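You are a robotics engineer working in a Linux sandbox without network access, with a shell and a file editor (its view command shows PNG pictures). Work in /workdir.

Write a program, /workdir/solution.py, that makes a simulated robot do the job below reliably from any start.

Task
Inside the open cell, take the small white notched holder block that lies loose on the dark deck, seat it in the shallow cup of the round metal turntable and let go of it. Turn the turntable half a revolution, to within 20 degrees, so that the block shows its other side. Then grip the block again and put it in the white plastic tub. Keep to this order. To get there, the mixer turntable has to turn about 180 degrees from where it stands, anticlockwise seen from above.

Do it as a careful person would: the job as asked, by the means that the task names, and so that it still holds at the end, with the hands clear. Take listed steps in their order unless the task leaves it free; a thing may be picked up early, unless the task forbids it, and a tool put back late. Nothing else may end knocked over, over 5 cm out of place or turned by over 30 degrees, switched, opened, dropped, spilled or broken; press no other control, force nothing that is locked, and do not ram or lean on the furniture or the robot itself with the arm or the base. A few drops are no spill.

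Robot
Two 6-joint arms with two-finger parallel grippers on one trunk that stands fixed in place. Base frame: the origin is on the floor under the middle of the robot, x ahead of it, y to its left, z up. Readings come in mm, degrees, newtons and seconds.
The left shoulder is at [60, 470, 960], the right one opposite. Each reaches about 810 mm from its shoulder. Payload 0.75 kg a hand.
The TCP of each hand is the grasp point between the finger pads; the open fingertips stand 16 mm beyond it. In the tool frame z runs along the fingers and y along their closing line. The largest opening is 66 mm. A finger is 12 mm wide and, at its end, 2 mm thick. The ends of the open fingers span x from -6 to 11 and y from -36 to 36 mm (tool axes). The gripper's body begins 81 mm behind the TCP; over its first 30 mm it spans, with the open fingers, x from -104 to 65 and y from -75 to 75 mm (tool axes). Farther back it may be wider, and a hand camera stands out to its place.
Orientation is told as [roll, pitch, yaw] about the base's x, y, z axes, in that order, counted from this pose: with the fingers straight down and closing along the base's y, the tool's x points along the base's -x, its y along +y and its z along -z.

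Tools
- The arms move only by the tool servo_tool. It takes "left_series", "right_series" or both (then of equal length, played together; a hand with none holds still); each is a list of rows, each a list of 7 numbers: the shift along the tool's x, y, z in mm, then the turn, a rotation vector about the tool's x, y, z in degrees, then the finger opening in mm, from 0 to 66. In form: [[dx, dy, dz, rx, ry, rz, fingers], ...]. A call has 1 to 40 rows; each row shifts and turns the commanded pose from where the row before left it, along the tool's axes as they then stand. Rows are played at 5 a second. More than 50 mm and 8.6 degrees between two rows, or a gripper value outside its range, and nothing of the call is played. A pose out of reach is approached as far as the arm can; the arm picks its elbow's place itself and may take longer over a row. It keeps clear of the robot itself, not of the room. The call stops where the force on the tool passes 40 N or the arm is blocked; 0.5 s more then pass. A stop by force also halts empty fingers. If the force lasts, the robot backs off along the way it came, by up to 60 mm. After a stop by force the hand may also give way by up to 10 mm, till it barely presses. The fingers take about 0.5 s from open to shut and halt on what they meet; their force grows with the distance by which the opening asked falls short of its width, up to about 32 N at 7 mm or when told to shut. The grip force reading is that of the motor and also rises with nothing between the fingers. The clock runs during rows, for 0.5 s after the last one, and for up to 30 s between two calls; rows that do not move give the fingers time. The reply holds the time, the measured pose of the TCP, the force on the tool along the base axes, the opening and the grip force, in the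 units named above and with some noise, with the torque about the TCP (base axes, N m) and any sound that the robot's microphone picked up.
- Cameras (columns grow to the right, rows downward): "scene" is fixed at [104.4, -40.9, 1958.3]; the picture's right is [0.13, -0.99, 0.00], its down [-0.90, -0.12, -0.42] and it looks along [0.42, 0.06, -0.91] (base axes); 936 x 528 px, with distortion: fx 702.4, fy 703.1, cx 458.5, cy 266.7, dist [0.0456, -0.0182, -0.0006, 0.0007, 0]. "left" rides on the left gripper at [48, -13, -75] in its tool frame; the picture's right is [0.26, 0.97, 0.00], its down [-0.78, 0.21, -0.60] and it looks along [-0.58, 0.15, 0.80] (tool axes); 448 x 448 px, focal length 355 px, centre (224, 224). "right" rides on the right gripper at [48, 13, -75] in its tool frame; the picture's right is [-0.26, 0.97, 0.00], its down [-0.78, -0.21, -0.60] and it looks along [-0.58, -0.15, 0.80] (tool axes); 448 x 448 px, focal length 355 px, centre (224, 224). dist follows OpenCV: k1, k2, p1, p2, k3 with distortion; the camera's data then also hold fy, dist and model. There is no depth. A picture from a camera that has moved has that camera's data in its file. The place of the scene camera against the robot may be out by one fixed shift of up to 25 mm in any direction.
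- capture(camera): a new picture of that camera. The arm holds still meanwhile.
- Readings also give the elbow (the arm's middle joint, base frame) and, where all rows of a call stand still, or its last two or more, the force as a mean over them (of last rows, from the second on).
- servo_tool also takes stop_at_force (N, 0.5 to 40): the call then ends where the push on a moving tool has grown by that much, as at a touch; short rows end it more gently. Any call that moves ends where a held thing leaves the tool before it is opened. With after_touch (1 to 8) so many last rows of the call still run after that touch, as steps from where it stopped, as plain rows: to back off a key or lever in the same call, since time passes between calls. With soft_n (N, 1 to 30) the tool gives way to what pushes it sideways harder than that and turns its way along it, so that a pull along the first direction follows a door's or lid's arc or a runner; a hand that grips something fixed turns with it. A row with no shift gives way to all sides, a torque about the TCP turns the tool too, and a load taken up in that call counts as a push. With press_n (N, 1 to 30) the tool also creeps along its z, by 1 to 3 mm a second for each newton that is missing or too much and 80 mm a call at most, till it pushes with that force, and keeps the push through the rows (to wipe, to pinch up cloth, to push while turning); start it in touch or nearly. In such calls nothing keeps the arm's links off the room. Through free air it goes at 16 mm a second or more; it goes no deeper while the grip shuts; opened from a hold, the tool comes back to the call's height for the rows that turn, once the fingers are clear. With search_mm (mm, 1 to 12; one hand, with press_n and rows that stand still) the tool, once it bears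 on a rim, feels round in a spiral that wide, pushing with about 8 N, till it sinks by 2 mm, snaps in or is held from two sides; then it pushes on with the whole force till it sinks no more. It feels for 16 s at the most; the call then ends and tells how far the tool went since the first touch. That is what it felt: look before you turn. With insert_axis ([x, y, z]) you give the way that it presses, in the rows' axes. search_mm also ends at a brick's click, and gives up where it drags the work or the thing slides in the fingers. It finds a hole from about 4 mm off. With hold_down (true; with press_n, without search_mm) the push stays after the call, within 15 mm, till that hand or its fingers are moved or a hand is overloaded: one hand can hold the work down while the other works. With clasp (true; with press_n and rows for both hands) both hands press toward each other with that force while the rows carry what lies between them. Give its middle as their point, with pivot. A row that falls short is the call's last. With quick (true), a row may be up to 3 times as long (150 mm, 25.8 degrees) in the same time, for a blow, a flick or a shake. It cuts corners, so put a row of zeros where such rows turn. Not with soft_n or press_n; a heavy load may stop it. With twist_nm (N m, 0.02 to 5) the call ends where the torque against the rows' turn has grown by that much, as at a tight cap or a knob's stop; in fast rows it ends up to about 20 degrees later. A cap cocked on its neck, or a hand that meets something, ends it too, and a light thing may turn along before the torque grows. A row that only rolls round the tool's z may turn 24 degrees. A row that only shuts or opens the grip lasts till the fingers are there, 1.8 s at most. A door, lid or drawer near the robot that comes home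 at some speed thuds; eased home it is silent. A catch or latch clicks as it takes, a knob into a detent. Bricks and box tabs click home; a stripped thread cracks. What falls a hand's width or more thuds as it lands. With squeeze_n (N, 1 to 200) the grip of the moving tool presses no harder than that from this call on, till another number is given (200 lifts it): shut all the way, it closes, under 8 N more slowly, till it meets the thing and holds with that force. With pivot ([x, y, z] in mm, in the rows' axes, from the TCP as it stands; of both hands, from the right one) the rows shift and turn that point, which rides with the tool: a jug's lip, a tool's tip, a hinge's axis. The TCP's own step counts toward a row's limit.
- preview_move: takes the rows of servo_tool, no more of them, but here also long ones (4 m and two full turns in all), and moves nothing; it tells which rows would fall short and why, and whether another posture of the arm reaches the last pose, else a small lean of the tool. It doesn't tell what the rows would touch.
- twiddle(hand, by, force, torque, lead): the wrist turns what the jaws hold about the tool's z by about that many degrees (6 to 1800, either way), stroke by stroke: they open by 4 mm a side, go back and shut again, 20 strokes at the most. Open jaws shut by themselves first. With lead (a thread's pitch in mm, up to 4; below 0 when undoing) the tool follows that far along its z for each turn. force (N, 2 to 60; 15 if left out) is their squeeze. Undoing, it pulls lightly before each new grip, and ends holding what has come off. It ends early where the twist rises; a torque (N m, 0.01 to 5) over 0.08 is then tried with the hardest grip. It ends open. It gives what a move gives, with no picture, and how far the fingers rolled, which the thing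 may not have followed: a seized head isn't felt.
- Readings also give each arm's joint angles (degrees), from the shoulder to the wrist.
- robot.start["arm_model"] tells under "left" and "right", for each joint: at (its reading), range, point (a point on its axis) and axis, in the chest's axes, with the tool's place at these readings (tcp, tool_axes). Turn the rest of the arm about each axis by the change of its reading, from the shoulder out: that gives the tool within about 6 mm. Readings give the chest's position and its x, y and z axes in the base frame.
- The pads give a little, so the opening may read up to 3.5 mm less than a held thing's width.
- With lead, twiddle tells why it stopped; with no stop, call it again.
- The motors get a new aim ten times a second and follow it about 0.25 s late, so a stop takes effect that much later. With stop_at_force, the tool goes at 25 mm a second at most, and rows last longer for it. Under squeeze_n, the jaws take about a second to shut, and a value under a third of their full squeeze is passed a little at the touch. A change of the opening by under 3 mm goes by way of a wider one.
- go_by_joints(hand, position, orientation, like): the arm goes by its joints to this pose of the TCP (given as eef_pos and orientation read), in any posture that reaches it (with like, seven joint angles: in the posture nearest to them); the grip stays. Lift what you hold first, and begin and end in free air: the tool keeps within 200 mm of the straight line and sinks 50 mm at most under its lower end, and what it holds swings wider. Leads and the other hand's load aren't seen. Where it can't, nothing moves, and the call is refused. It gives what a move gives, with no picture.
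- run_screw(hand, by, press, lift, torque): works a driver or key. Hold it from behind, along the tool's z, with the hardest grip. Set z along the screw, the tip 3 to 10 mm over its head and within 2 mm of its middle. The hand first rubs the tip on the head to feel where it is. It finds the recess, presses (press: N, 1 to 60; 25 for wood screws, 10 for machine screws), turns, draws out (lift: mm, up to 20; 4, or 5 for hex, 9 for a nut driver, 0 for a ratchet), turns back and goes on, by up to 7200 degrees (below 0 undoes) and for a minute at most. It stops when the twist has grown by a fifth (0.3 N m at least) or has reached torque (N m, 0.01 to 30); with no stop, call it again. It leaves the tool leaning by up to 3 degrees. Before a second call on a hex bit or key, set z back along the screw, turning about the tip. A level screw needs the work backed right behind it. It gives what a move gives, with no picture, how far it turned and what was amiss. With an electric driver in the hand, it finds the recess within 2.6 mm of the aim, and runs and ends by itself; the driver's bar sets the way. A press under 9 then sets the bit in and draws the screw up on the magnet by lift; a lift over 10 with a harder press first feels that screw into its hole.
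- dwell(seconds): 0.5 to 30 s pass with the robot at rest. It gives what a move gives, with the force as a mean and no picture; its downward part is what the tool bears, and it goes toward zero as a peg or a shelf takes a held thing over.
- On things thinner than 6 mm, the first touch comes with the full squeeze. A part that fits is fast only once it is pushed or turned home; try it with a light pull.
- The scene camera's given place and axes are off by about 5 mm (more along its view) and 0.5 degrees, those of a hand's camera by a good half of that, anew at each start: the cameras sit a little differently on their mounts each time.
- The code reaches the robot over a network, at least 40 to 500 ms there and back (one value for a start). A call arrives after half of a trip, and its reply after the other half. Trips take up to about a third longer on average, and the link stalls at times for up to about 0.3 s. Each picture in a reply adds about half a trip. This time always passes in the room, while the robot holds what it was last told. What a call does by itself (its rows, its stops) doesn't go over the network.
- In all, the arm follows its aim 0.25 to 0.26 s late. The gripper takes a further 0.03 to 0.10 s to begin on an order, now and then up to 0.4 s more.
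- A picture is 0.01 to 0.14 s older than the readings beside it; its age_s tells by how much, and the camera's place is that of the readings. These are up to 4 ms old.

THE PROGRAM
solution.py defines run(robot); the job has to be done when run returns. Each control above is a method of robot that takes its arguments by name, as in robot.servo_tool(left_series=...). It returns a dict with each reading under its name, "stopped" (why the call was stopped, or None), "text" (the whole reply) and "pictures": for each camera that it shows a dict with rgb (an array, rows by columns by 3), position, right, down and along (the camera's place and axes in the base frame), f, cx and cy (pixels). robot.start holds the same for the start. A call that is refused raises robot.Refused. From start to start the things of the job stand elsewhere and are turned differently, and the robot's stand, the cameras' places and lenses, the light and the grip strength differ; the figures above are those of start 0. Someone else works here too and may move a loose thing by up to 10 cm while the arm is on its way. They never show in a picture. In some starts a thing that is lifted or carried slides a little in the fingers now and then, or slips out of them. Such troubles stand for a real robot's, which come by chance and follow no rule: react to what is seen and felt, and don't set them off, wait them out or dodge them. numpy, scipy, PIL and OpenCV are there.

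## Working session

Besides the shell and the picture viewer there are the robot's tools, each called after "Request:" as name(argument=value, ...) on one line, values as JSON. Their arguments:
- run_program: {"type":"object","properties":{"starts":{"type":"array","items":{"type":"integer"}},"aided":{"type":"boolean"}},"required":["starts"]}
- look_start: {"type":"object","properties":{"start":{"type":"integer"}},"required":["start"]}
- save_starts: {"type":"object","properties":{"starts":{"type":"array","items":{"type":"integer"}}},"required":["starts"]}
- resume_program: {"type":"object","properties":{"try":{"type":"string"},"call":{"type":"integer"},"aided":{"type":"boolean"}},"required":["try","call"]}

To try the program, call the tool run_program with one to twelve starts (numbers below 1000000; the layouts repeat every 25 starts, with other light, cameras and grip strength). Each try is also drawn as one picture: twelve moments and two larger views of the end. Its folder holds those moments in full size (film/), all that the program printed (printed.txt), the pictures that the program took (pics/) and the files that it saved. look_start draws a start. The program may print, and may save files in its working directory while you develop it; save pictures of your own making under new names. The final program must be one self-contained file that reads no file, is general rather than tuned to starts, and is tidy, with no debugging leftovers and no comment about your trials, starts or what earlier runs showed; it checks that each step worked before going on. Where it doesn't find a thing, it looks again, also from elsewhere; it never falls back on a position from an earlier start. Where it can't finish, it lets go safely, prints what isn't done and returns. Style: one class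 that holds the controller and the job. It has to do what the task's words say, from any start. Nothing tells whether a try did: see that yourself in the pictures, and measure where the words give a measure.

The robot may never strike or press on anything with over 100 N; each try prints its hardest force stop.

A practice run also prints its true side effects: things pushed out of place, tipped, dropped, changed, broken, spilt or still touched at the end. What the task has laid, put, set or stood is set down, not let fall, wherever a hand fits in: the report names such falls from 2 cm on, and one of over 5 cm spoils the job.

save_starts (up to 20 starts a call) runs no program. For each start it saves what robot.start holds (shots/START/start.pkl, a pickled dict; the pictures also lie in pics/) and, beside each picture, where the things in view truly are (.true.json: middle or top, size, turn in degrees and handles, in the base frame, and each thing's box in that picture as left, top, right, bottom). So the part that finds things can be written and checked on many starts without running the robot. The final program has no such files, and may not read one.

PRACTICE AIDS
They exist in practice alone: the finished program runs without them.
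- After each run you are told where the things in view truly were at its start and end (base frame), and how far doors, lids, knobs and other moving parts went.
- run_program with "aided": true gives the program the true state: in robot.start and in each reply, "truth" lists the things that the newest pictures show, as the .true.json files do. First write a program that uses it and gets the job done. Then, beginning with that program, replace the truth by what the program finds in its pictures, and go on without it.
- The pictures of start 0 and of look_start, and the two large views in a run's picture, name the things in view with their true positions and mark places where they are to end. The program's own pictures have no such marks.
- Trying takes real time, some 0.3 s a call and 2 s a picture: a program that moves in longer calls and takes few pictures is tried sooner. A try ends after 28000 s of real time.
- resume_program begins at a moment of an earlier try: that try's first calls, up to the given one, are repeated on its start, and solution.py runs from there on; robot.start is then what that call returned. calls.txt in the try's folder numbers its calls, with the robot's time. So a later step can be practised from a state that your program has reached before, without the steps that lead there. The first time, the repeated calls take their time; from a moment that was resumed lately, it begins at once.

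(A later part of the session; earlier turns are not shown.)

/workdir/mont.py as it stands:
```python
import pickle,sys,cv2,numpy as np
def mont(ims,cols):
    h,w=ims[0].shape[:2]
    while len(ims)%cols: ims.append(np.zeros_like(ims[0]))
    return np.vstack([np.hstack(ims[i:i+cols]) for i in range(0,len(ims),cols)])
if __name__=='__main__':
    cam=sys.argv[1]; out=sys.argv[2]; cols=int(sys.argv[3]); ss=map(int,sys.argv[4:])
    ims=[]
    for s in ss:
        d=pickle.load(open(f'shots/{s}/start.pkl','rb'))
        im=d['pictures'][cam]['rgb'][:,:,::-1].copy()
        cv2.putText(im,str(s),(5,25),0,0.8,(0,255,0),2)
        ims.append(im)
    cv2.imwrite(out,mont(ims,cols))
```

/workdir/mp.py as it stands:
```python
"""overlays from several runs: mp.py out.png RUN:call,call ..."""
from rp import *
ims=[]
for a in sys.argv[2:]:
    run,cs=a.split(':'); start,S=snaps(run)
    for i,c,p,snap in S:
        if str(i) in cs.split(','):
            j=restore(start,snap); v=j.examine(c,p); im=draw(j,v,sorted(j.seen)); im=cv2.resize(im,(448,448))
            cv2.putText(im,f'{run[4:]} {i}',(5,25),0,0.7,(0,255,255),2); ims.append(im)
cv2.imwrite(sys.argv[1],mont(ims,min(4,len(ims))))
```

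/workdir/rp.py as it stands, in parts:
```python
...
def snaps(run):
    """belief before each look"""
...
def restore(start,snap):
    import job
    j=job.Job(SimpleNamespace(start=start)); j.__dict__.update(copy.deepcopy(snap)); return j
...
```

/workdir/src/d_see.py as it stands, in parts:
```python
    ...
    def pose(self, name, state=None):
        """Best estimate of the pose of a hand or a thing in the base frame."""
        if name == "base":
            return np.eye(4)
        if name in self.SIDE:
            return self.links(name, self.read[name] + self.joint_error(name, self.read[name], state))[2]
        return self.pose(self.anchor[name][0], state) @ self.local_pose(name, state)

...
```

Request:
run_program(starts=[32,27,28,30,31,33,34,36])

```text
start 32: the program ran to its end; ended at 456 s after 143 calls; force stops 0; side effects: none; picture: runs/012_start32/film.png
truly, at the start (base frame, mm): large syringe holder middle [444.0, 159.0, 916.0], turned 41.0 degrees; mixer cup top [542.0, 134.0, 936.0], turned -90.0 degrees; mixer turntable middle [543.0, 134.0, 934.0], turned to -0.0 degrees (shut 0.0, open 360.0); plastic tub middle [497.0, -81.0, 944.0], turned -146.0 degrees; folded wipe middle [462.0, -709.0, 1087.0], its own corners [[424.0, -659.0, 1085.0], [422.0, -661.0, 1086.0], [422.0, -663.0, 1086.0], [425.0, -661.0, 1087.0]], 27% lying open; loading door lock middle [329.0, -403.0, 1294.0], turned to 90.0 degrees (shut 0.0, open 90.0); loading door handle middle [297.0, -402.0, 1370.0], turned to 0.0 degrees (shut 0.0, open 90.0); loading door middle [314.0, -886.0, 1422.0], turned to 0.0 degrees (shut 0.0, open 100.0)
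truly, at the end (base frame, mm): large syringe holder middle [516.0, -66.0, 920.0], turned 137.0 degrees; mixer cup top [542.0, 134.0, 936.0], turned 87.0 degrees; mixer turntable middle [543.0, 134.0, 934.0], turned to 176.7 degrees (shut 0.0, open 360.0); plastic tub middle [498.0, -80.0, 944.0], turned -146.0 degrees; loading door lock middle [329.0, -403.0, 1294.0], turned to 90.0 degrees (shut 0.0, open 90.0); loading door handle middle [297.0, -402.0, 1370.0], turned to 0.0 degrees (shut 0.0, open 90.0); left hatch lock middle [48.0, 683.0, 1150.0], turned to 0.0 degrees (shut 0.0, open 90.0)
truly, parts that move: mixer turntable turns from 0 (shut) to 360 (open) degrees: -0 at the start, -1.4 to 176.7 on the way, 176.7 at the end; loading door lock turns from 0 (shut) to 90 (open) degrees: 90 at the start, 90 to 90 on the way, 90 at the end; loading door handle turns from 0 (shut) to 90 (open) degrees: 0 at the start, 0 to 0 on the way, 0 at the end; loading door turns from 0 (shut) to 100 (open) degrees: 0 at the start, 0 to 0 on the way, 0 at the end; left hatch lock turns from 0 (shut) to 90 (open) degrees: 0 at the start, 0 to 0 on the way, 0 at the end
Done: find the turntable and the tub.
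Trying again: the block has slipped out of the fingers.
Done: seat the block in the cup.
The turntable has turned by 87 degrees.
The turntable has turned by 177 degrees.
Done: turn the turntable by half a revolution.
Trying again: the block has slipped out of the fingers.
Done: put the block in the tub.
t=456 calls=144 cpu=154

start 27: the program ran to its end; ended at 428 s after 128 calls; force stops 0; side effects: none; picture: runs/012_start27/film.png
truly, at the start (base frame, mm): large syringe holder middle [437.0, 194.0, 916.0], turned 55.0 degrees; mixer cup top [592.0, 184.0, 936.0], turned -90.0 degrees; mixer turntable middle [593.0, 184.0, 934.0], turned to -0.0 degrees (shut 0.0, open 360.0); plastic tub middle [570.0, -161.0, 944.0], turned 161.0 degrees; folded wipe middle [512.0, -659.0, 1087.0], its own corners [[474.0, -609.0, 1085.0], [472.0, -611.0, 1086.0], [472.0, -613.0, 1086.0], [475.0, -611.0, 1087.0]], 27% lying open; loading door middle [364.0, -836.0, 1422.0], turned to 0.0 degrees (shut 0.0, open 100.0)
truly, at the end (base frame, mm): large syringe holder middle [585.0, -166.0, 920.0], turned 54.0 degrees; mixer cup top [592.0, 184.0, 936.0], turned 91.0 degrees; mixer turntable middle [593.0, 184.0, 934.0], turned to 181.2 degrees (shut 0.0, open 360.0); plastic tub middle [570.0, -161.0, 944.0], turned 161.0 degrees
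truly, parts that move: mixer turntable turns from 0 (shut) to 360 (open) degrees: -0 at the start, -0 to 181.2 on the way, 181.2 at the end; loading door turns from 0 (shut) to 100 (open) degrees: 0 at the start, 0 to 0 on the way, 0 at the end
Done: find the turntable and the tub.
Trying again: the block is not where it was.
Done: seat the block in the cup.
The turntable has turned by 90 degrees.
The turntable has turned by 182 degrees.
Done: turn the turntable by half a revolution.
Trying again: the block is not where it was.
Done: put the block in the tub.
t=428 calls=129 cpu=168

start 28: the program ran to its end; ended at 257 s after 79 calls; force stops 0; side effects: none; picture: runs/012_start28/film.png
truly, at the start (base frame, mm): large syringe holder middle [433.0, 266.0, 916.0], turned 75.0 degrees; mixer cup top [542.0, 184.0, 936.0], turned -90.0 degrees; mixer turntable middle [543.0, 184.0, 934.0], turned to -0.0 degrees (shut 0.0, open 360.0); plastic tub middle [450.0, -14.0, 944.0], turned 42.0 degrees; folded wipe middle [462.0, -659.0, 1087.0], its own corners [[424.0, -609.0, 1085.0], [422.0, -611.0, 1086.0], [422.0, -613.0, 1086.0], [425.0, -611.0, 1087.0]], 27% lying open; bottle holder middle [495.0, -662.0, 1270.0], turned -90.0 degrees; loading door middle [314.0, -836.0, 1422.0], turned to 0.0 degrees (shut 0.0, open 100.0); loading door lock middle [329.0, -353.0, 1294.0], turned to 90.0 degrees (shut 0.0, open 90.0); loading door handle middle [297.0, -352.0, 1370.0], turned to 0.0 degrees (shut 0.0, open 90.0)
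truly, at the end (base frame, mm): large syringe holder middle [459.0, -15.0, 920.0], turned 133.0 degrees; mixer turntable middle [543.0, 184.0, 934.0], turned to 183.0 degrees (shut 0.0, open 360.0); plastic tub middle [450.0, -14.0, 944.0], turned 42.0 degrees; folded wipe middle [462.0, -659.0, 1087.0], its own corners [[424.0, -609.0, 1085.0], [422.0, -611.0, 1086.0], [422.0, -613.0, 1086.0], [425.0, -611.0, 1087.0]], 27% lying open; bottle holder middle [495.0, -662.0, 1270.0], turned -90.0 degrees; loading door middle [314.0, -836.0, 1422.0], turned to 0.0 degrees (shut 0.0, open 100.0); loading door lock middle [329.0, -353.0, 1294.0], turned to 90.0 degrees (shut 0.0, open 90.0); loading door handle middle [297.0, -352.0, 1370.0], turned to 0.0 degrees (shut 0.0, open 90.0)
truly, parts that move: mixer turntable turns from 0 (shut) to 360 (open) degrees: -0 at the start, -0 to 183 on the way, 183 at the end; loading door turns from 0 (shut) to 100 (open) degrees: 0 at the start, 0 to 0 on the way, 0 at the end; loading door lock turns from 0 (shut) to 90 (open) degrees: 90 at the start, 90 to 90 on the way, 90 at the end; loading door handle turns from 0 (shut) to 90 (open) degrees: 0 at the start, 0 to 0 on the way, 0 at the end
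Done: find the turntable and the tub.
Done: seat the block in the cup.
The turntable has turned by 93 degrees.
The turntable has turned by 182 degrees.
Done: turn the turntable by half a revolution.
Done: put the block in the tub.
t=257 calls=80 cpu=85

start 30: the program ran to its end; ended at 246 s after 80 calls; force stops 0; side effects: none; picture: runs/012_start30/film.png
truly, at the start (base frame, mm): large syringe holder middle [488.0, 234.0, 916.0], turned 173.0 degrees; mixer cup top [592.0, 184.0, 936.0], turned -90.0 degrees; mixer turntable middle [593.0, 184.0, 934.0], turned to -0.0 degrees (shut 0.0, open 360.0); plastic tub middle [456.0, -25.0, 944.0], turned 58.0 degrees; folded wipe middle [512.0, -659.0, 1087.0], its own corners [[474.0, -609.0, 1085.0], [472.0, -611.0, 1086.0], [472.0, -613.0, 1086.0], [475.0, -611.0, 1087.0]], 27% lying open; loading door lock middle [379.0, -353.0, 1294.0], turned to 90.0 degrees (shut 0.0, open 90.0); loading door middle [364.0, -836.0, 1422.0], turned to 0.0 degrees (shut 0.0, open 100.0)
truly, at the end (base frame, mm): large syringe holder middle [471.0, -12.0, 920.0], turned 141.0 degrees; mixer cup top [592.0, 184.0, 936.0], turned 88.0 degrees; mixer turntable middle [593.0, 184.0, 934.0], turned to 178.6 degrees (shut 0.0, open 360.0); plastic tub middle [456.0, -25.0, 944.0], turned 58.0 degrees; folded wipe middle [512.0, -659.0, 1087.0], its own corners [[474.0, -609.0, 1085.0], [472.0, -611.0, 1086.0], [472.0, -613.0, 1086.0], [475.0, -611.0, 1087.0]], 27% lying open; loading door lock middle [379.0, -353.0, 1294.0], turned to 90.0 degrees (shut 0.0, open 90.0); loading door middle [364.0, -836.0, 1422.0], turned to 0.0 degrees (shut 0.0, open 100.0)
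truly, parts that move: mixer turntable turns from 0 (shut) to 360 (open) degrees: -0 at the start, -0 to 178.6 on the way, 178.6 at the end; loading door lock turns from 0 (shut) to 90 (open) degrees: 90 at the start, 90 to 90 on the way, 90 at the end; loading door turns from 0 (shut) to 100 (open) degrees: 0 at the start, 0 to 0 on the way, 0 at the end
Done: find the turntable and the tub.
Done: seat the block in the cup.
The turntable has turned by 91 degrees.
The turntable has turned by 179 degrees.
Done: turn the turntable by half a revolution.
Done: put the block in the tub.
t=246 calls=81 cpu=56

start 31: the program ran to its end; ended at 271 s after 83 calls; force stops 0; side effects: none; picture: runs/012_start31/film.png
truly, at the start (base frame, mm): large syringe holder middle [463.0, 197.0, 916.0], turned -108.0 degrees; mixer cup top [592.0, 184.0, 936.0], turned -90.0 degrees; mixer turntable middle [593.0, 184.0, 934.0], turned to -0.0 degrees (shut 0.0, open 360.0); plastic tub middle [462.0, -63.0, 944.0], turned 92.0 degrees; folded wipe middle [512.0, -659.0, 1087.0], its own corners [[474.0, -609.0, 1085.0], [472.0, -611.0, 1086.0], [472.0, -613.0, 1086.0], [475.0, -611.0, 1087.0]], 27% lying open; loading door lock middle [379.0, -353.0, 1294.0], turned to 90.0 degrees (shut 0.0, open 90.0); loading door middle [364.0, -836.0, 1422.0], turned to 0.0 degrees (shut 0.0, open 100.0); loading door handle middle [347.0, -352.0, 1370.0], turned to 0.0 degrees (shut 0.0, open 90.0)
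truly, at the end (base frame, mm): large syringe holder middle [460.0, -51.0, 920.0], turned 132.0 degrees; mixer cup top [592.0, 184.0, 936.0], turned 89.0 degrees; mixer turntable middle [593.0, 184.0, 934.0], turned to 179.3 degrees (shut 0.0, open 360.0); plastic tub middle [458.0, -64.0, 944.0], turned 93.0 degrees; folded wipe middle [512.0, -659.0, 1087.0], its own corners [[474.0, -609.0, 1085.0], [472.0, -611.0, 1086.0], [472.0, -613.0, 1086.0], [475.0, -611.0, 1087.0]], 27% lying open; loading door lock middle [379.0, -353.0, 1294.0], turned to 90.0 degrees (shut 0.0, open 90.0); loading door middle [364.0, -836.0, 1422.0], turned to 0.0 degrees (shut 0.0, open 100.0); loading door handle middle [347.0, -352.0, 1370.0], turned to 0.0 degrees (shut 0.0, open 90.0)
truly, parts that move: mixer turntable turns from 0 (shut) to 360 (open) degrees: -0 at the start, -0 to 179.3 on the way, 179.3 at the end; loading door lock turns from 0 (shut) to 90 (open) degrees: 90 at the start, 90 to 90 on the way, 90 at the end; loading door turns from 0 (shut) to 100 (open) degrees: 0 at the start, 0 to 0 on the way, 0 at the end; loading door handle turns from 0 (shut) to 90 (open) degrees: 0 at the start, 0 to 0 on the way, 0 at the end
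Done: find the turntable and the tub.
Done: seat the block in the cup.
The turntable has turned by 90 degrees.
The turntable has turned by 179 degrees.
Done: turn the turntable by half a revolution.
Done: put the block in the tub.
t=271 calls=84 cpu=78

start 33: the program ran to its end; ended at 392 s after 128 calls; force stops 0; side effects: none; picture: runs/012_start33/film.png
truly, at the start (base frame, mm): large syringe holder middle [395.0, 253.0, 916.0], turned -134.0 degrees; mixer cup top [542.0, 134.0, 936.0], turned -90.0 degrees; mixer turntable middle [543.0, 134.0, 934.0], turned to -0.0 degrees (shut 0.0, open 360.0); plastic tub middle [413.0, -140.0, 944.0], turned 160.0 degrees; folded wipe middle [462.0, -709.0, 1087.0], its own corners [[424.0, -659.0, 1085.0], [422.0, -661.0, 1086.0], [422.0, -663.0, 1086.0], [425.0, -661.0, 1087.0]], 27% lying open; loading door lock middle [329.0, -403.0, 1294.0], turned to 90.0 degrees (shut 0.0, open 90.0); loading door handle middle [297.0, -402.0, 1370.0], turned to 0.0 degrees (shut 0.0, open 90.0); loading door middle [314.0, -886.0, 1422.0], turned to 0.0 degrees (shut 0.0, open 100.0)
truly, at the end (base frame, mm): large syringe holder middle [403.0, -144.0, 920.0], turned 73.0 degrees; mixer cup top [542.0, 134.0, 936.0], turned 88.0 degrees; mixer turntable middle [543.0, 134.0, 934.0], turned to 178.3 degrees (shut 0.0, open 360.0); plastic tub middle [410.0, -148.0, 944.0], turned 165.0 degrees; loading door lock middle [329.0, -403.0, 1294.0], turned to 90.0 degrees (shut 0.0, open 90.0); loading door handle middle [297.0, -402.0, 1370.0], turned to 0.0 degrees (shut 0.0, open 90.0)
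truly, parts that move: mixer turntable turns from 0 (shut) to 360 (open) degrees: -0 at the start, -0.6 to 178.3 on the way, 178.3 at the end; loading door lock turns from 0 (shut) to 90 (open) degrees: 90 at the start, 90 to 90 on the way, 90 at the end; loading door handle turns from 0 (shut) to 90 (open) degrees: 0 at the start, 0 to 0 on the way, 0 at the end; loading door turns from 0 (shut) to 100 (open) degrees: 0 at the start, 0 to 0 on the way, 0 at the end
Done: find the turntable and the tub.
Trying again: the block has slipped out of the fingers.
Done: seat the block in the cup.
The turntable has turned by 88 degrees.
The turntable has turned by 179 degrees.
Done: turn the turntable by half a revolution.
Trying again: the tub is not where it was.
Done: put the block in the tub.
t=392 calls=129 cpu=108

start 34: the program ran to its end; ended at 350 s after 117 calls; force stops 0; side effects: none; picture: runs/012_start34/film.png
truly, at the start (base frame, mm): large syringe holder middle [414.0, 172.0, 916.0], turned -63.0 degrees; mixer cup top [592.0, 134.0, 936.0], turned -90.0 degrees; mixer turntable middle [593.0, 134.0, 934.0], turned to -0.0 degrees (shut 0.0, open 360.0); plastic tub middle [484.0, -105.0, 944.0], turned 63.0 degrees; folded wipe middle [512.0, -709.0, 1087.0], its own corners [[474.0, -659.0, 1085.0], [472.0, -661.0, 1086.0], [472.0, -663.0, 1086.0], [475.0, -661.0, 1087.0]], 27% lying open; loading door lock middle [379.0, -403.0, 1294.0], turned to 90.0 degrees (shut 0.0, open 90.0); loading door handle middle [347.0, -402.0, 1370.0], turned to 0.0 degrees (shut 0.0, open 90.0); loading door middle [364.0, -886.0, 1422.0], turned to 0.0 degrees (shut 0.0, open 100.0)
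truly, at the end (base frame, mm): large syringe holder middle [520.0, -178.0, 920.0], turned 156.0 degrees; mixer cup top [592.0, 134.0, 936.0], turned 90.0 degrees; mixer turntable middle [593.0, 134.0, 934.0], turned to 179.8 degrees (shut 0.0, open 360.0); plastic tub middle [508.0, -184.0, 944.0], turned 64.0 degrees; loading door lock middle [379.0, -403.0, 1294.0], turned to 90.0 degrees (shut 0.0, open 90.0); loading door handle middle [347.0, -402.0, 1370.0], turned to 0.0 degrees (shut 0.0, open 90.0)
truly, parts that move: mixer turntable turns from 0 (shut) to 360 (open) degrees: -0 at the start, -1.7 to 179.8 on the way, 179.8 at the end; loading door lock turns from 0 (shut) to 90 (open) degrees: 90 at the start, 90 to 90 on the way, 90 at the end; loading door handle turns from 0 (shut) to 90 (open) degrees: 0 at the start, 0 to 0 on the way, 0 at the end; loading door turns from 0 (shut) to 100 (open) degrees: 0 at the start, 0 to 0 on the way, 0 at the end
Done: find the turntable and the tub.
Done: seat the block in the cup.
The turntable has turned by 89 degrees.
The turntable has turned by 180 degrees.
Done: turn the turntable by half a revolution.
Trying again: the tub is not where it was.
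Done: put the block in the tub.
t=350 calls=118 cpu=98

start 36: the program ran to its end; ended at 346 s after 108 calls; force stops 0; side effects: none; picture: runs/012_start36/film.png
truly, at the start (base frame, mm): large syringe holder middle [458.0, 409.0, 916.0], turned 29.0 degrees; mixer cup top [592.0, 184.0, 936.0], turned -90.0 degrees; mixer turntable middle [593.0, 184.0, 934.0], turned to -0.0 degrees (shut 0.0, open 360.0); plastic tub middle [551.0, -111.0, 944.0], turned -117.0 degrees; folded wipe middle [512.0, -659.0, 1087.0], its own corners [[474.0, -609.0, 1085.0], [472.0, -611.0, 1086.0], [472.0, -613.0, 1086.0], [475.0, -611.0, 1087.0]], 27% lying open; loading door lock middle [379.0, -353.0, 1294.0], turned to 90.0 degrees (shut 0.0, open 90.0); loading door middle [364.0, -836.0, 1422.0], turned to 0.0 degrees (shut 0.0, open 100.0); loading door handle middle [347.0, -352.0, 1370.0], turned to 0.0 degrees (shut 0.0, open 90.0)
truly, at the end (base frame, mm): large syringe holder middle [565.0, -85.0, 920.0], turned 178.0 degrees; mixer cup top [592.0, 184.0, 936.0], turned 90.0 degrees; mixer turntable middle [593.0, 184.0, 934.0], turned to 180.2 degrees (shut 0.0, open 360.0); plastic tub middle [551.0, -111.0, 944.0], turned -117.0 degrees; loading door lock middle [379.0, -353.0, 1294.0], turned to 90.0 degrees (shut 0.0, open 90.0); loading door handle middle [347.0, -352.0, 1370.0], turned to 0.0 degrees (shut 0.0, open 90.0)
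truly, parts that move: mixer turntable turns from 0 (shut) to 360 (open) degrees: -0 at the start, -1 to 180.2 on the way, 180.2 at the end; loading door lock turns from 0 (shut) to 90 (open) degrees: 90 at the start, 90 to 90 on the way, 90 at the end; loading door turns from 0 (shut) to 100 (open) degrees: 0 at the start, 0 to 0 on the way, 0 at the end; loading door handle turns from 0 (shut) to 90 (open) degrees: 0 at the start, 0 to 0 on the way, 0 at the end
Done: find the turntable and the tub.
Done: seat the block in the cup.
The turntable has turned by 85 degrees.
The turntable has turned by 179 degrees.
Done: turn the turntable by half a revolution.
Done: put the block in the tub.
t=346 calls=109 cpu=98
```

```bash
cd /workdir; grep -v "grip" runs/012_start33/log.txt | sed -n "/PUT ('[a-z]*', 'tub'/,\$p" | cut -c1-200; echo;  grep -v "grip" runs/012_start31/log.txt | sed -n "/PICK ('[a-z]*', 'tub'/,\$p" | cut -c1-200
```

```text
  335 #109 PUT ('right', 'tub', 9)
  335 #110   look right | block 0.90/0.8/0 | block@right [-17.5   0.2   8.4] yaw 179 tilt 171 missed ['tub']
  335 #110   plan_put ('right', 'tub', array([0., 0., 1.]), '') cost 1.6 [ 12  -9  83 -60 -49 -70  20] 0s
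  341 #111   drive r 16 q [ 43.  23.  64.   4.  86. 150.] dq [ 0.2  0.3 -0.  -0.2 -0.2  0.2] d [-0.1  1.8 -2.5] at [ 414. -123. 1034.] F [5. 5. 0.] w 34.0
  341 #112   look right | block 0.96/0.7/1 | block@right [-17.5   0.2   8.4] yaw 179 tilt 171 missed ['tub']
  341 #112 RECOVER the tub is not where it was
  341 #112 LOCATE tub
  346 #113   drive r 16 q [ 52.   6.  60. -12.  83.  99.] dq [ 0.1 -0.1 -0.2  0.2 -0.   0.2] d [-1.1  0.5  2.2] at [ 377. -126. 1209.] F [5. 7. 6.] w 33.8
  346 #114   look right | block 0.93/0.8/0 | block@right [-17.5   0.2   8.4] yaw 179 tilt 171 missed []
  346 #114   search tub (False,) NONE 3s
  346 #115   look scene | block 0.98/0.4/1 cup 0.90/0.7/1 | block@right [-17.5   0.2   8.4] yaw 179 tilt 172 missed []
  346 #115   search tub (False,) tub 0.94/1.0/2 tub@base [ 415.3 -145.1  900. ] yaw 165 tilt 0 6s
  359 #116   drive r 16 q [ 53.   6.  61. -13.  83.  98.] dq [-0.1  0.2  0.   0.   0.1  0.1] d [ 0.5 -0.  -2.1] at [ 377. -125. 1199.] F [ 0. -1. -4.] w 33.8
  359 #117   look right | block 0.93/0.7/0 tub 0.99/0.4/6 | block@right [-17.5   0.2   8.4] yaw 179 tilt 172 missed []
  359 #117 PUT ('right', 'tub', 9)
  359 #118   look right | block 0.93/0.7/0 tub 0.99/0.4/1 | block@right [-17.5   0.2   8.5] yaw 179 tilt 172 missed []
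  359 #118   plan_put ('right', 'tub', array([0., 0., 1.]), '') cost 1.2 [ 12  -9  83 -60 -49 -70  20] 0s
  365 #119   drive r 16 q [ 43.  20.  67.   3.  85. 150.] dq [-0.  -0.1  0.3  0.  -0.2 -0.2] d [-0.3 -0.2 -0.9] at [ 410. -133. 1034.] F [-2. -2. -2.] w 33.8
  365 #120   look right | block 0.94/0.7/0 tub 0.84/0.3/1 | block@right [-17.5   0.1   8.4] yaw 179 tilt 172 missed []
  365 #120   plan_put ('right', 'tub', array([0., 0., 1.]), '') cost 1.2 [ 12  -9  83 -60 -49 -70  20] 0s
  370 #121   drive r 7 q [ 43.  23.  78.   3.  72. 149.] dq [ 0.2 -0.1  0.3 -0.1 -0.1  0.1] d [-1.7  0.7 -0.5] at [ 411. -126.  962.] F [-3. -2. -4.] w 33.8
  370 #122   look right | block 0.89/0.7/1 tub 0.83/0.1/9 | block@right [-17.5   0.1   8.5] yaw 179 tilt 172 missed []
  374 #123   drive r 4 q [ 43.  25.  81.   4.  68. 149.] dq [ 0.  -0.1  0.1 -0.  -0.1  0. ] d [-0.2  0.1  0.2] at [ 413. -125.  931.] F [-2. -0. -2.] w 33.8
  380 #125   drive r 7 q [ 43.  21.  67.   3.  85. 150.] dq [-0.   0.1  0.1 -0.1  0.  -0. ] d [ 0.4 -0.7 -1.7] at [ 410. -133. 1033.] F [4. 5. 1.] w 44.8
  382 #127   look right | block 1.00/1.0/1 tub 0.80/0.5/1 | block@tub [ 7.  -3.7 19.4] yaw 88 tilt 0 missed []
  382 #127 PARK
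  392 #128   drive r 22 q [ 54. -46. 110.   0. 116.  -0.] dq [-0.6 -0.2 -0.4  0.2  0.1 -0.5] d [ 0.  -0.7  2.1] at [ 115. -392. 1145.] F [ 1. -0.  0.] w 65.9

  174 #61 PICK ('left', 'tub', 24)
  174 #61   plan_transfer ('left', 'tub', array([0., 0., 1.]), '') cost 23.7 [ 87 -54  25  -1  -5  32  32  -1  -2   5 -25 -71  39] 1s
  216 #63   drive l 22 q [ 28.  18.  76.   1.  58. 162.] dq [-0.1 -0.2  0.4  0.3 -0.4 -0.2] d [-0.1  0.7  0. ] at [ 538.  216. 1022.] F [ 1.  0. -2.] w 65.9
  216 #64   look left | block 0.96/0.8/9 cup 0.77/0.6/0 | block@cup [ 2.  -1.2 17.7] yaw 136 tilt 0 missed []
  216 #64   plan_transfer ('left', 'tub', array([0., 0., 1.]), '') cost 23.7 [ 87 -54  25  -1  -5  32  32  -1  -2   5 -25 -71  39] 1s
  221 #65   drive l 7 q [ 28.  22.  77.   0.  54. 162.] dq [-0.  -0.   0.   0.1 -0.1 -0.1] d [ 0.3 -0.   0.3] at [551. 209. 987.] F [ 8. -4.  2.] w 65.9
  221 #66   look left | block 1.00/0.7/2 cup 0.69/0.5/0 | block@cup [ 2.  -1.2 17.7] yaw 136 tilt 0 missed []
  224 #67   drive l 7 q [ 28.  26.  77.   0.  50. 162.] dq [-0.   0.1 -0.   0.2  0.3 -0.3] d [-0.7  0.3 -0.9] at [561. 205. 956.] F [-2.  1. -2.] w 65.9
  224 #68   look left | block 0.86/0.7/2 cup 0.77/0.3/0 | block@cup [ 2.  -1.1 17.8] yaw 136 tilt 0 missed []
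  227 #70   look left | block 0.84/0.5/1 cup 0.74/0.2/0 | block@left [24.5 -0.1 18.7] yaw -180 tilt 165 missed []
  232 #71   drive l 7 q [ 28.  19.  76.  -0.  59. 162.] dq [-0.1  0.4 -0.1 -0.   0.2 -0.1] d [ 0.6  0.7 -3. ] at [ 538.  216. 1020.] F [ 2. -1. -2.] w 33.8
  232 #71 PUT ('left', 'tub', 24)
  232 #72   look left | block 0.90/0.5/0 cup 0.82/0.3/0 | block@left [24.5 -0.1 18.7] yaw -180 tilt 165 missed []
  232 #72   plan_put ('left', 'tub', array([0., 0., 1.]), '') cost 21.4 [ 32  -2  -2   6 -25 -71  39] 0s
  245 #74   drive l 16 q [52. 33. 46.  0. 69.  3.] dq [ 0.1 -0.6  1.2 -0.  -0.6  0.1] d [-1.8  0.8 -1.3] at [ 434.  -16. 1069.] F [ 12. -15.   7.] w 33.8
  245 #75   look left | block 0.98/0.5/3 tub 0.90/0.3/2 | block@left [24.4 -0.1 18.8] yaw -180 tilt 164 missed []
  245 #75   plan_put ('left', 'tub', array([0., 0., 1.]), '') cost 21.3 [ 33  -2  -2   6 -25 -71  39] 0s
  250 #76   drive l 7 q [52. 39. 48. -0. 60.  2.] dq [ 0.1 -0.5  0.7 -0.3 -0.2  0.1] d [-1.1  1.1  1. ] at [453. -39. 999.] F [ 5. -6.  2.] w 33.8
  250 #77   look left | block 0.94/0.5/3 tub 0.84/0.2/2 | block@left [24.4 -0.1 19. ] yaw 180 tilt 164 missed []
  254 #78   drive l 4 q [53. 44. 47. -0. 58.  2.] dq [ 0.2 -0.   0.5 -0.1 -0.2  0.2] d [-2.2 -0.4 -3.3] at [459. -51. 964.] F [ 3. -6.  0.] w 33.8
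  262 #80   drive l 7 q [53. 33. 45. -0. 69.  2.] dq [ 0.2 -0.3  0.4 -0.1 -0.1  0.3] d [-2.1 -0.3  0.6] at [ 434.  -17. 1072.] F [ 11. -14.   8.] w 44.8
  263 #82   look left | block 0.77/0.1/3 tub 0.98/0.6/3 | block@tub [18.8  5.6 19.6] yaw -134 tilt 0 missed []
  263 #82 PARK
  271 #83   drive l 22 q [ 15. -20.  90.  -0. 110.  -0.] dq [ 0.2 -0.1 -0.2 -0.2  0.2 -0.1] d [-0.9  0.1  1.4] at [ 287.  409. 1167.] F [-5.  2. -9.] w 65.9
```

```bash
cd /workdir && grep "tub" runs/012_start33/log.txt | grep "look\|search" | cut -c1-170 | head -30; python3 - <<'E'
from rp import *
import numpy as np
np.set_printoptions(precision=1,suppress=True)
for run in ('012_start33','012_start31'):
    start,S=snaps(run); last=None
    for i,c,p,snap in S:
        j=restore(start,snap)
        if 'tub' in j.anchor:
            t=j.pose('tub'); cu=j.pose('cup'); s=(t[:2,3]-cu[:2,3]).round(0).tolist(), round(np.degrees(np.arctan2(t[1,0],t[0,0])))
            if s!=last: print(run,i,s,end=' | ')
            last=s
    print()
E
python3 mp.py /tmp/a.png 012_start33:110,112,114,117,120,127 012_start31:77,82 && echo ok
```

```text
    0 #0   search tub () NONE 3s
    0 #0   search tub () tub 0.98/0.6/1 tub@base [ 413.6 -138.   900. ] yaw 160 tilt 0 4s
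   21 #4   look left | tub 1.00/1.0/4 |  missed []
  241 #82   look left | block 0.79/0.7/0 tub 0.99/0.5/7 | block@left [-14.4  -0.3  13.5] yaw -179 tilt 163 missed []
  244 #84   look left | block 0.86/0.6/10 tub 0.69/0.2/0 | block@left [-15.6  -0.2   8.1] yaw -179 tilt 149 missed []
  264 #92   look left | block 1.00/1.0/6 tub 0.78/0.3/9 | block@base [383.8 -23.9 914.7] yaw -88 tilt 0 missed []
  310 #98   look right | block 0.98/0.8/4 cup 0.95/0.6/8 fingers 0.95/0.9/4 tub 0.99/0.9/23 | block@base [381.5 -25.9 914.3] yaw -89 tilt 0 missed []
  314 #100   look right | block 0.96/1.0/15 fingers 0.93/0.9/0 tub 0.94/0.4/8 | block@base [379.1 -27.4 914.2] yaw -89 tilt 0 missed []
  320 #102   look right | block 0.90/1.0/6 tub 0.77/0.3/15 | block@base [375.1 -29.  914.2] yaw -89 tilt 0 missed []
  325 #104   look right | block 0.91/1.0/5 tub 0.78/0.2/5 | block@base [374.6 -29.7 914. ] yaw -90 tilt 0 missed []
  335 #110   look right | block 0.90/0.8/0 | block@right [-17.5   0.2   8.4] yaw 179 tilt 171 missed ['tub']
  341 #112   look right | block 0.96/0.7/1 | block@right [-17.5   0.2   8.4] yaw 179 tilt 171 missed ['tub']
  346 #114   search tub (False,) NONE 3s
  346 #115   search tub (False,) tub 0.94/1.0/2 tub@base [ 415.3 -145.1  900. ] yaw 165 tilt 0 6s
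  359 #117   look right | block 0.93/0.7/0 tub 0.99/0.4/6 | block@right [-17.5   0.2   8.4] yaw 179 tilt 172 missed []
  359 #118   look right | block 0.93/0.7/0 tub 0.99/0.4/1 | block@right [-17.5   0.2   8.5] yaw 179 tilt 172 missed []
  365 #120   look right | block 0.94/0.7/0 tub 0.84/0.3/1 | block@right [-17.5   0.1   8.4] yaw 179 tilt 172 missed []
  370 #122   look right | block 0.89/0.7/1 tub 0.83/0.1/9 | block@right [-17.5   0.1   8.5] yaw 179 tilt 172 missed []
  382 #127   look right | block 1.00/1.0/1 tub 0.80/0.5/1 | block@tub [ 7.  -3.7 19.4] yaw 88 tilt 0 missed []
012_start33 2 ([-132.0, -275.0], 160) | 012_start33 6 ([-132.0, -274.0], 160) | 012_start33 8 ([-132.0, -273.0], 160) | 012_start33 21 ([-126.0, -276.0], 161) | 012_start33 25 ([-125.0, -276.0], 161) | 012_start33 45 ([-124.0, -277.0], 161) | 012_start33 100 ([-126.0, -276.0], 161) | 012_start33 102 ([-127.0, -275.0], 161) | 012_start33 104 ([-129.0, -274.0], 160) | 012_start33 117 ([-132.0, -283.0], 165) | 012_start33 118 ([-133.0, -282.0], 165) | 012_start33 127 ([-133.0, -283.0], 165) | 
012_start31 5 ([-129.0, -248.0], 92) | 012_start31 7 ([-131.0, -247.0], 92) | 012_start31 20 ([-131.0, -247.0], 91) | 012_start31 30 ([-131.0, -247.0], 92) | 
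ok
```

View /tmp/a.png

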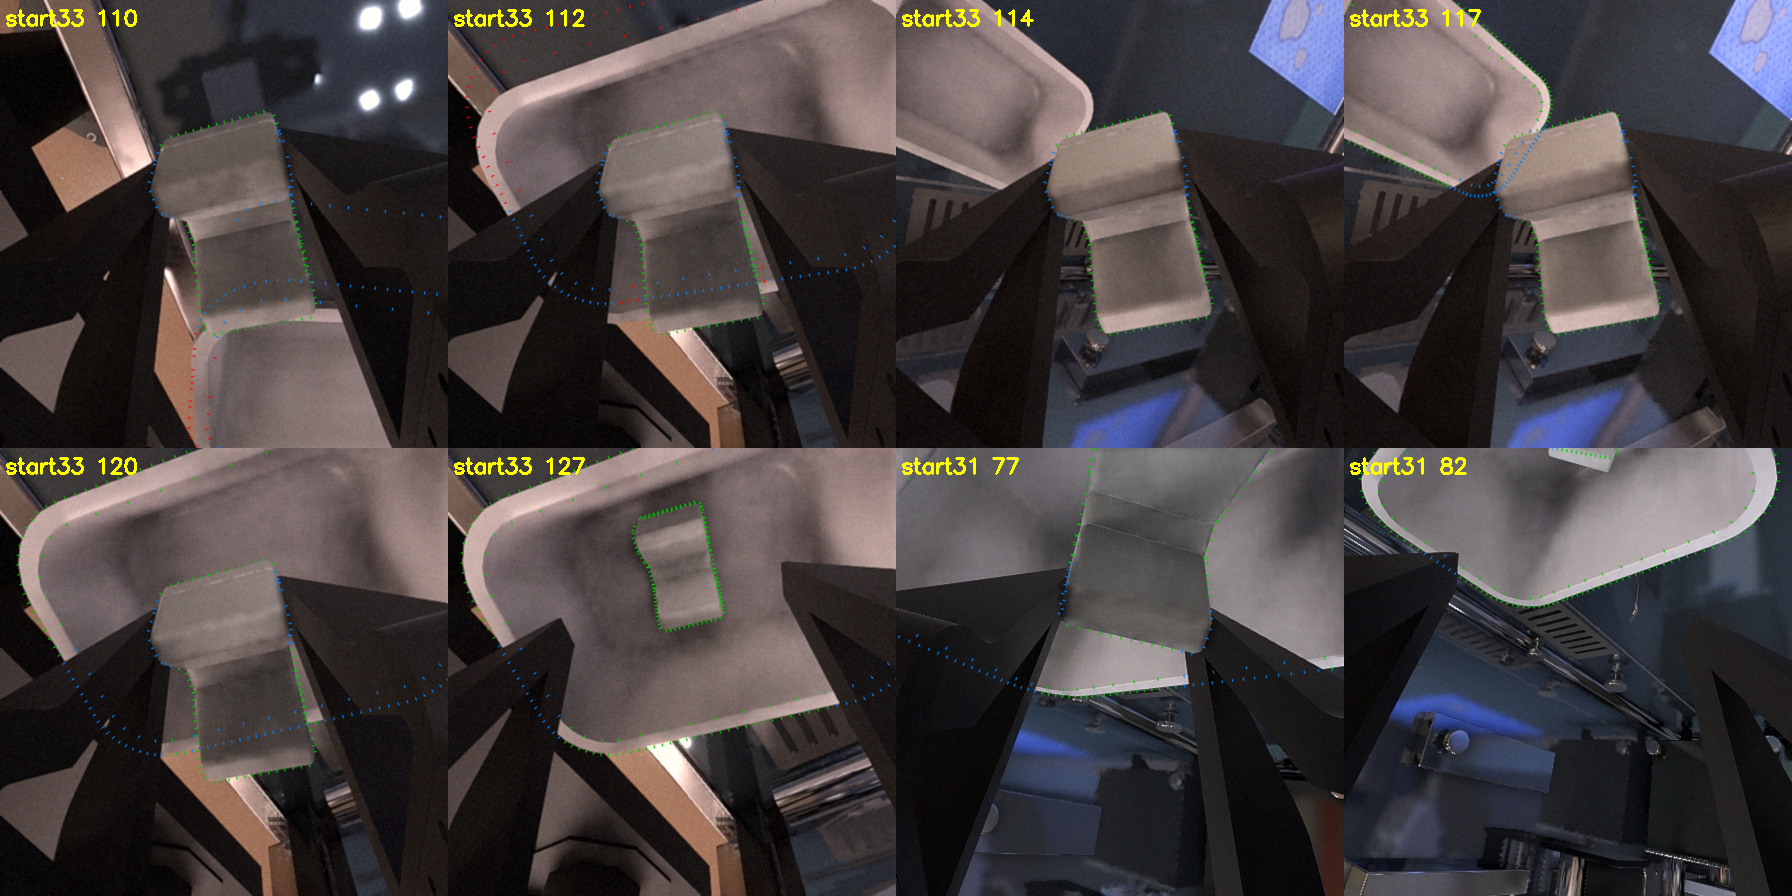

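```bash
cd /workdir && grep -v "grip" runs/012_start33/log.txt | sed -n '/#78 /,/#110/p' | cut -c1-210
```

```text
  230 #78   look left | block 0.87/0.7/1 cup 0.82/0.3/1 | block@left [-14.4  -0.2  13.6] yaw -180 tilt 164 missed []
  235 #79   drive l 7 q [ 34.  19.  76.  -1.  58. -17.] dq [ 0.1 -0.1  0.3 -0.  -0.   0.2] d [-1.4  0.  -1.4] at [ 514.  170. 1021.] F [ 0.  0. -3.] w 34.2
  235 #79 PUT ('left', 'base', 11)
  235 #80   look left | block 0.90/0.7/0 cup 0.85/0.4/0 | block@left [-14.4  -0.2  13.6] yaw -179 tilt 163 missed []
  235 #80   plan_put ('left', 'base', array([0., 0., 1.]), '') cost 10.3 [-100  -25  -51  -43   51  -64   65] 0s
  241 #81   drive l 16 q [ 51.  31.  65.  11.  68. -42.] dq [-0.1 -0.1  0.2 -0.1 -0.2 -0. ] d [ 1.2  1.2 -0.3] at [381.  10. 965.] F [ 4. -4.  1.] w 34.2
  241 #82   look left | block 0.79/0.7/0 tub 0.99/0.5/7 | block@left [-14.4  -0.3  13.5] yaw -179 tilt 163 missed []
  241 #82   plan_put ('left', 'base', array([0., 0., 1.]), '') cost 12.1 [-100  -24  -50  -45   53  -62   59] 0s
  244 #83   drive l 7 q [ 52.  33.  68.  11.  63. -41.] dq [-0.1  0.1 -0.1 -0.   0.1 -0. ] d [ 0.6  0.3 -0.6] at [381.   4. 937.] F [ 0. -0. -0.] w 34.2
  244 #84   look left | block 0.86/0.6/10 tub 0.69/0.2/0 | block@left [-15.6  -0.2   8.1] yaw -179 tilt 149 missed []
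  248 #85   drive l 7 q [ 49.  28.  83.  28.  45. -56.] dq [-0.   0.1  0.1 -0.3 -0.3  0.4] d [ 1.1  0.5 -1.3] at [382.   6. 926.] F [ 5. -6. -1.] w 34.2
  248 #86   look left | block 0.86/0.6/0 | block@left [-15.7  -0.2   8. ] yaw -179 tilt 149 missed []
  252 #87   drive l 4 q [ 49.  28.  82.  29.  45. -58.] dq [-0.1 -0.9 -0.3  0.1  0.1 -0.2] d [ 1.7 -0.9 10.8] at [383.  -1. 927.] F [ 4. -3.  5.] w 34.2
  256 #89   drive l 7 q [ 47.  24.  84.  27.  49. -56.] dq [-0.  -0.1  0.2 -0.2  0.1 -0.1] d [-0.4  1.1 -0.2] at [379.  21. 956.] F [-7.  6. -5.] w 45.2
  258 #90 LOCATE block True
  264 #91   drive l 22 q [  51.   17.   77.   -6.   53. -131.] dq [-0.  -0.   0.1  0.3  0.1 -0.3] d [-0.9 -0.1 -0.2] at [ 418.   49. 1045.] F [ 2. -4. -0.] w 65.9
  264 #92   look left | block 1.00/1.0/6 tub 0.78/0.3/9 | block@base [383.8 -23.9 914.7] yaw -88 tilt 0 missed []
  264 #92   plan_transfer ('left', 'tub', array([0., 0., 1.]), '') cost 23.5 [-56  53 -64  -2   5  20  30  37  -2  38 -39 -42  -2] 8s
  264 #92   plan_transfer ('right', 'tub', array([0., 0., 1.]), '') cost 9.0 [-48 -89  12 -16  24  97  12 -10  84 -61 -50 -70  19] 9s
  264 #92   plan_transfer ('right', 'tub', array([0., 0., 1.]), '') cost 11.7 [-41 -60  11  -5  57  54   9  -8  83 -61 -52 -67 -18] 1s
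  264 #92 USE right
  264 #92 PARK
  290 #93   drive l 22 q [ 15. -20.  90.   0. 110.   0.] dq [ 0.1 -0.1  0.   0.3 -0.4  0.1] d [ 0.4 -1.5  0.3] at [ 288.  407. 1166.] F [ 2. -0. -1.] w 65.9
  290 #93 LOCATE tub
  294 #94   drive r 12 q [-94. -45. 112.  20.  94. -90.] dq [ 0.2  0.1 -0.  -0.3  0.  -0. ] d [-0.6 -0.2 -0.7] at [ 116. -642. 1157.] F [ 4.  2. -5.] w 65.9
  305 #96   drive r 20 q [ 55. -45. 110.  -0. 116.  -0.] dq [-0.   0.8 -0.3 -0.  -0.  -0.1] d [ 1.6  2.3 -0.1] at [ 116. -390. 1143.] F [-0.  5.  3.] w 65.9
  310 #97   drive r 22 q [49. -7. 85. 13. 71. 87.] dq [ 0.2  0.   0.4  0.  -0.   0.3] d [-1.7  0.6 -3.1] at [ 304. -124. 1160.] F [-1.  0.  0.] w 65.9
  310 #98   look right | block 0.98/0.8/4 cup 0.95/0.6/8 fingers 0.95/0.9/4 tub 0.99/0.9/23 | block@base [381.5 -25.9 914.3] yaw -89 tilt 0 missed []
  310 #98 LOCATE block True
  314 #99   drive r 22 q [53. 11. 83. 21. 61. 76.] dq [-0.   0.1  0.3 -0.1 -0.1 -0.1] d [ 0.2 -0.9 -2.6] at [ 312.  -33. 1047.] F [ 2.  1. -0.] w 65.9
  314 #100   look right | block 0.96/1.0/15 fingers 0.93/0.9/0 tub 0.94/0.4/8 | block@base [379.1 -27.4 914.2] yaw -89 tilt 0 missed []
  314 #100 PICK ('right', 'tub', 9)
  314 #100   plan_transfer ('right', 'tub', array([0., 0., 1.]), '') cost 7.3 [-48 -89  12 -16  23  96  12  -9  83 -63 -49 -70  20] 1s
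  320 #101   drive r 22 q [ 53.  38.  46.   4.  91. 142.] dq [ 0.1 -0.2  0.2  0.  -0.  -0.1] d [-1.   0.2  0.9] at [378. -22. 997.] F [-3. -1. -1.] w 65.9
  320 #102   look right | block 0.90/1.0/6 tub 0.77/0.3/15 | block@base [375.1 -29.  914.2] yaw -89 tilt 0 missed []
  320 #102   plan_transfer ('right', 'tub', array([0., 0., 1.]), '') cost 6.0 [-48 -89  12 -16  23  96  12  -9  83 -63 -49 -70  20] 1s
  325 #103   drive r 7 q [ 53.  38.  54.   5.  83. 142.] dq [-0.1  0.2 -0.2  0.2  0.2 -0.2] d [-0.2 -0.2 -1. ] at [375. -19. 956.] F [ -9. -15.  -7.] w 65.9
  325 #104   look right | block 0.91/1.0/5 tub 0.78/0.2/5 | block@base [374.6 -29.7 914. ] yaw -90 tilt 0 missed []
  328 #105   drive r 7 q [ 54.  39.  58.   4.  77. 143.] dq [ 0.  -0.   0.3  0.1 -0.6 -0.1] d [ 0.1  1.  -1.3] at [375. -14. 924.] F [4. 6. 0.] w 65.9
  328 #106   look right | block 0.92/1.0/7 | block@base [374.5 -29.9 913.9] yaw -90 tilt 0 missed []
  330 #108   look right | block 0.93/0.7/0 | block@right [-17.5   0.1   8.4] yaw 179 tilt 171 missed []
  335 #109   drive r 7 q [ 53.  37.  48.   4.  90. 143.] dq [-0.   0.2  0.2 -0.   0.1  0. ] d [-0.  -0.8 -2.8] at [374. -25. 993.] F [ -8. -13.  -9.] w 34.0
  335 #109 PUT ('right', 'tub', 9)
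  335 #110   look right | block 0.90/0.8/0 | block@right [-17.5   0.2   8.4] yaw 179 tilt 171 missed ['tub']
```

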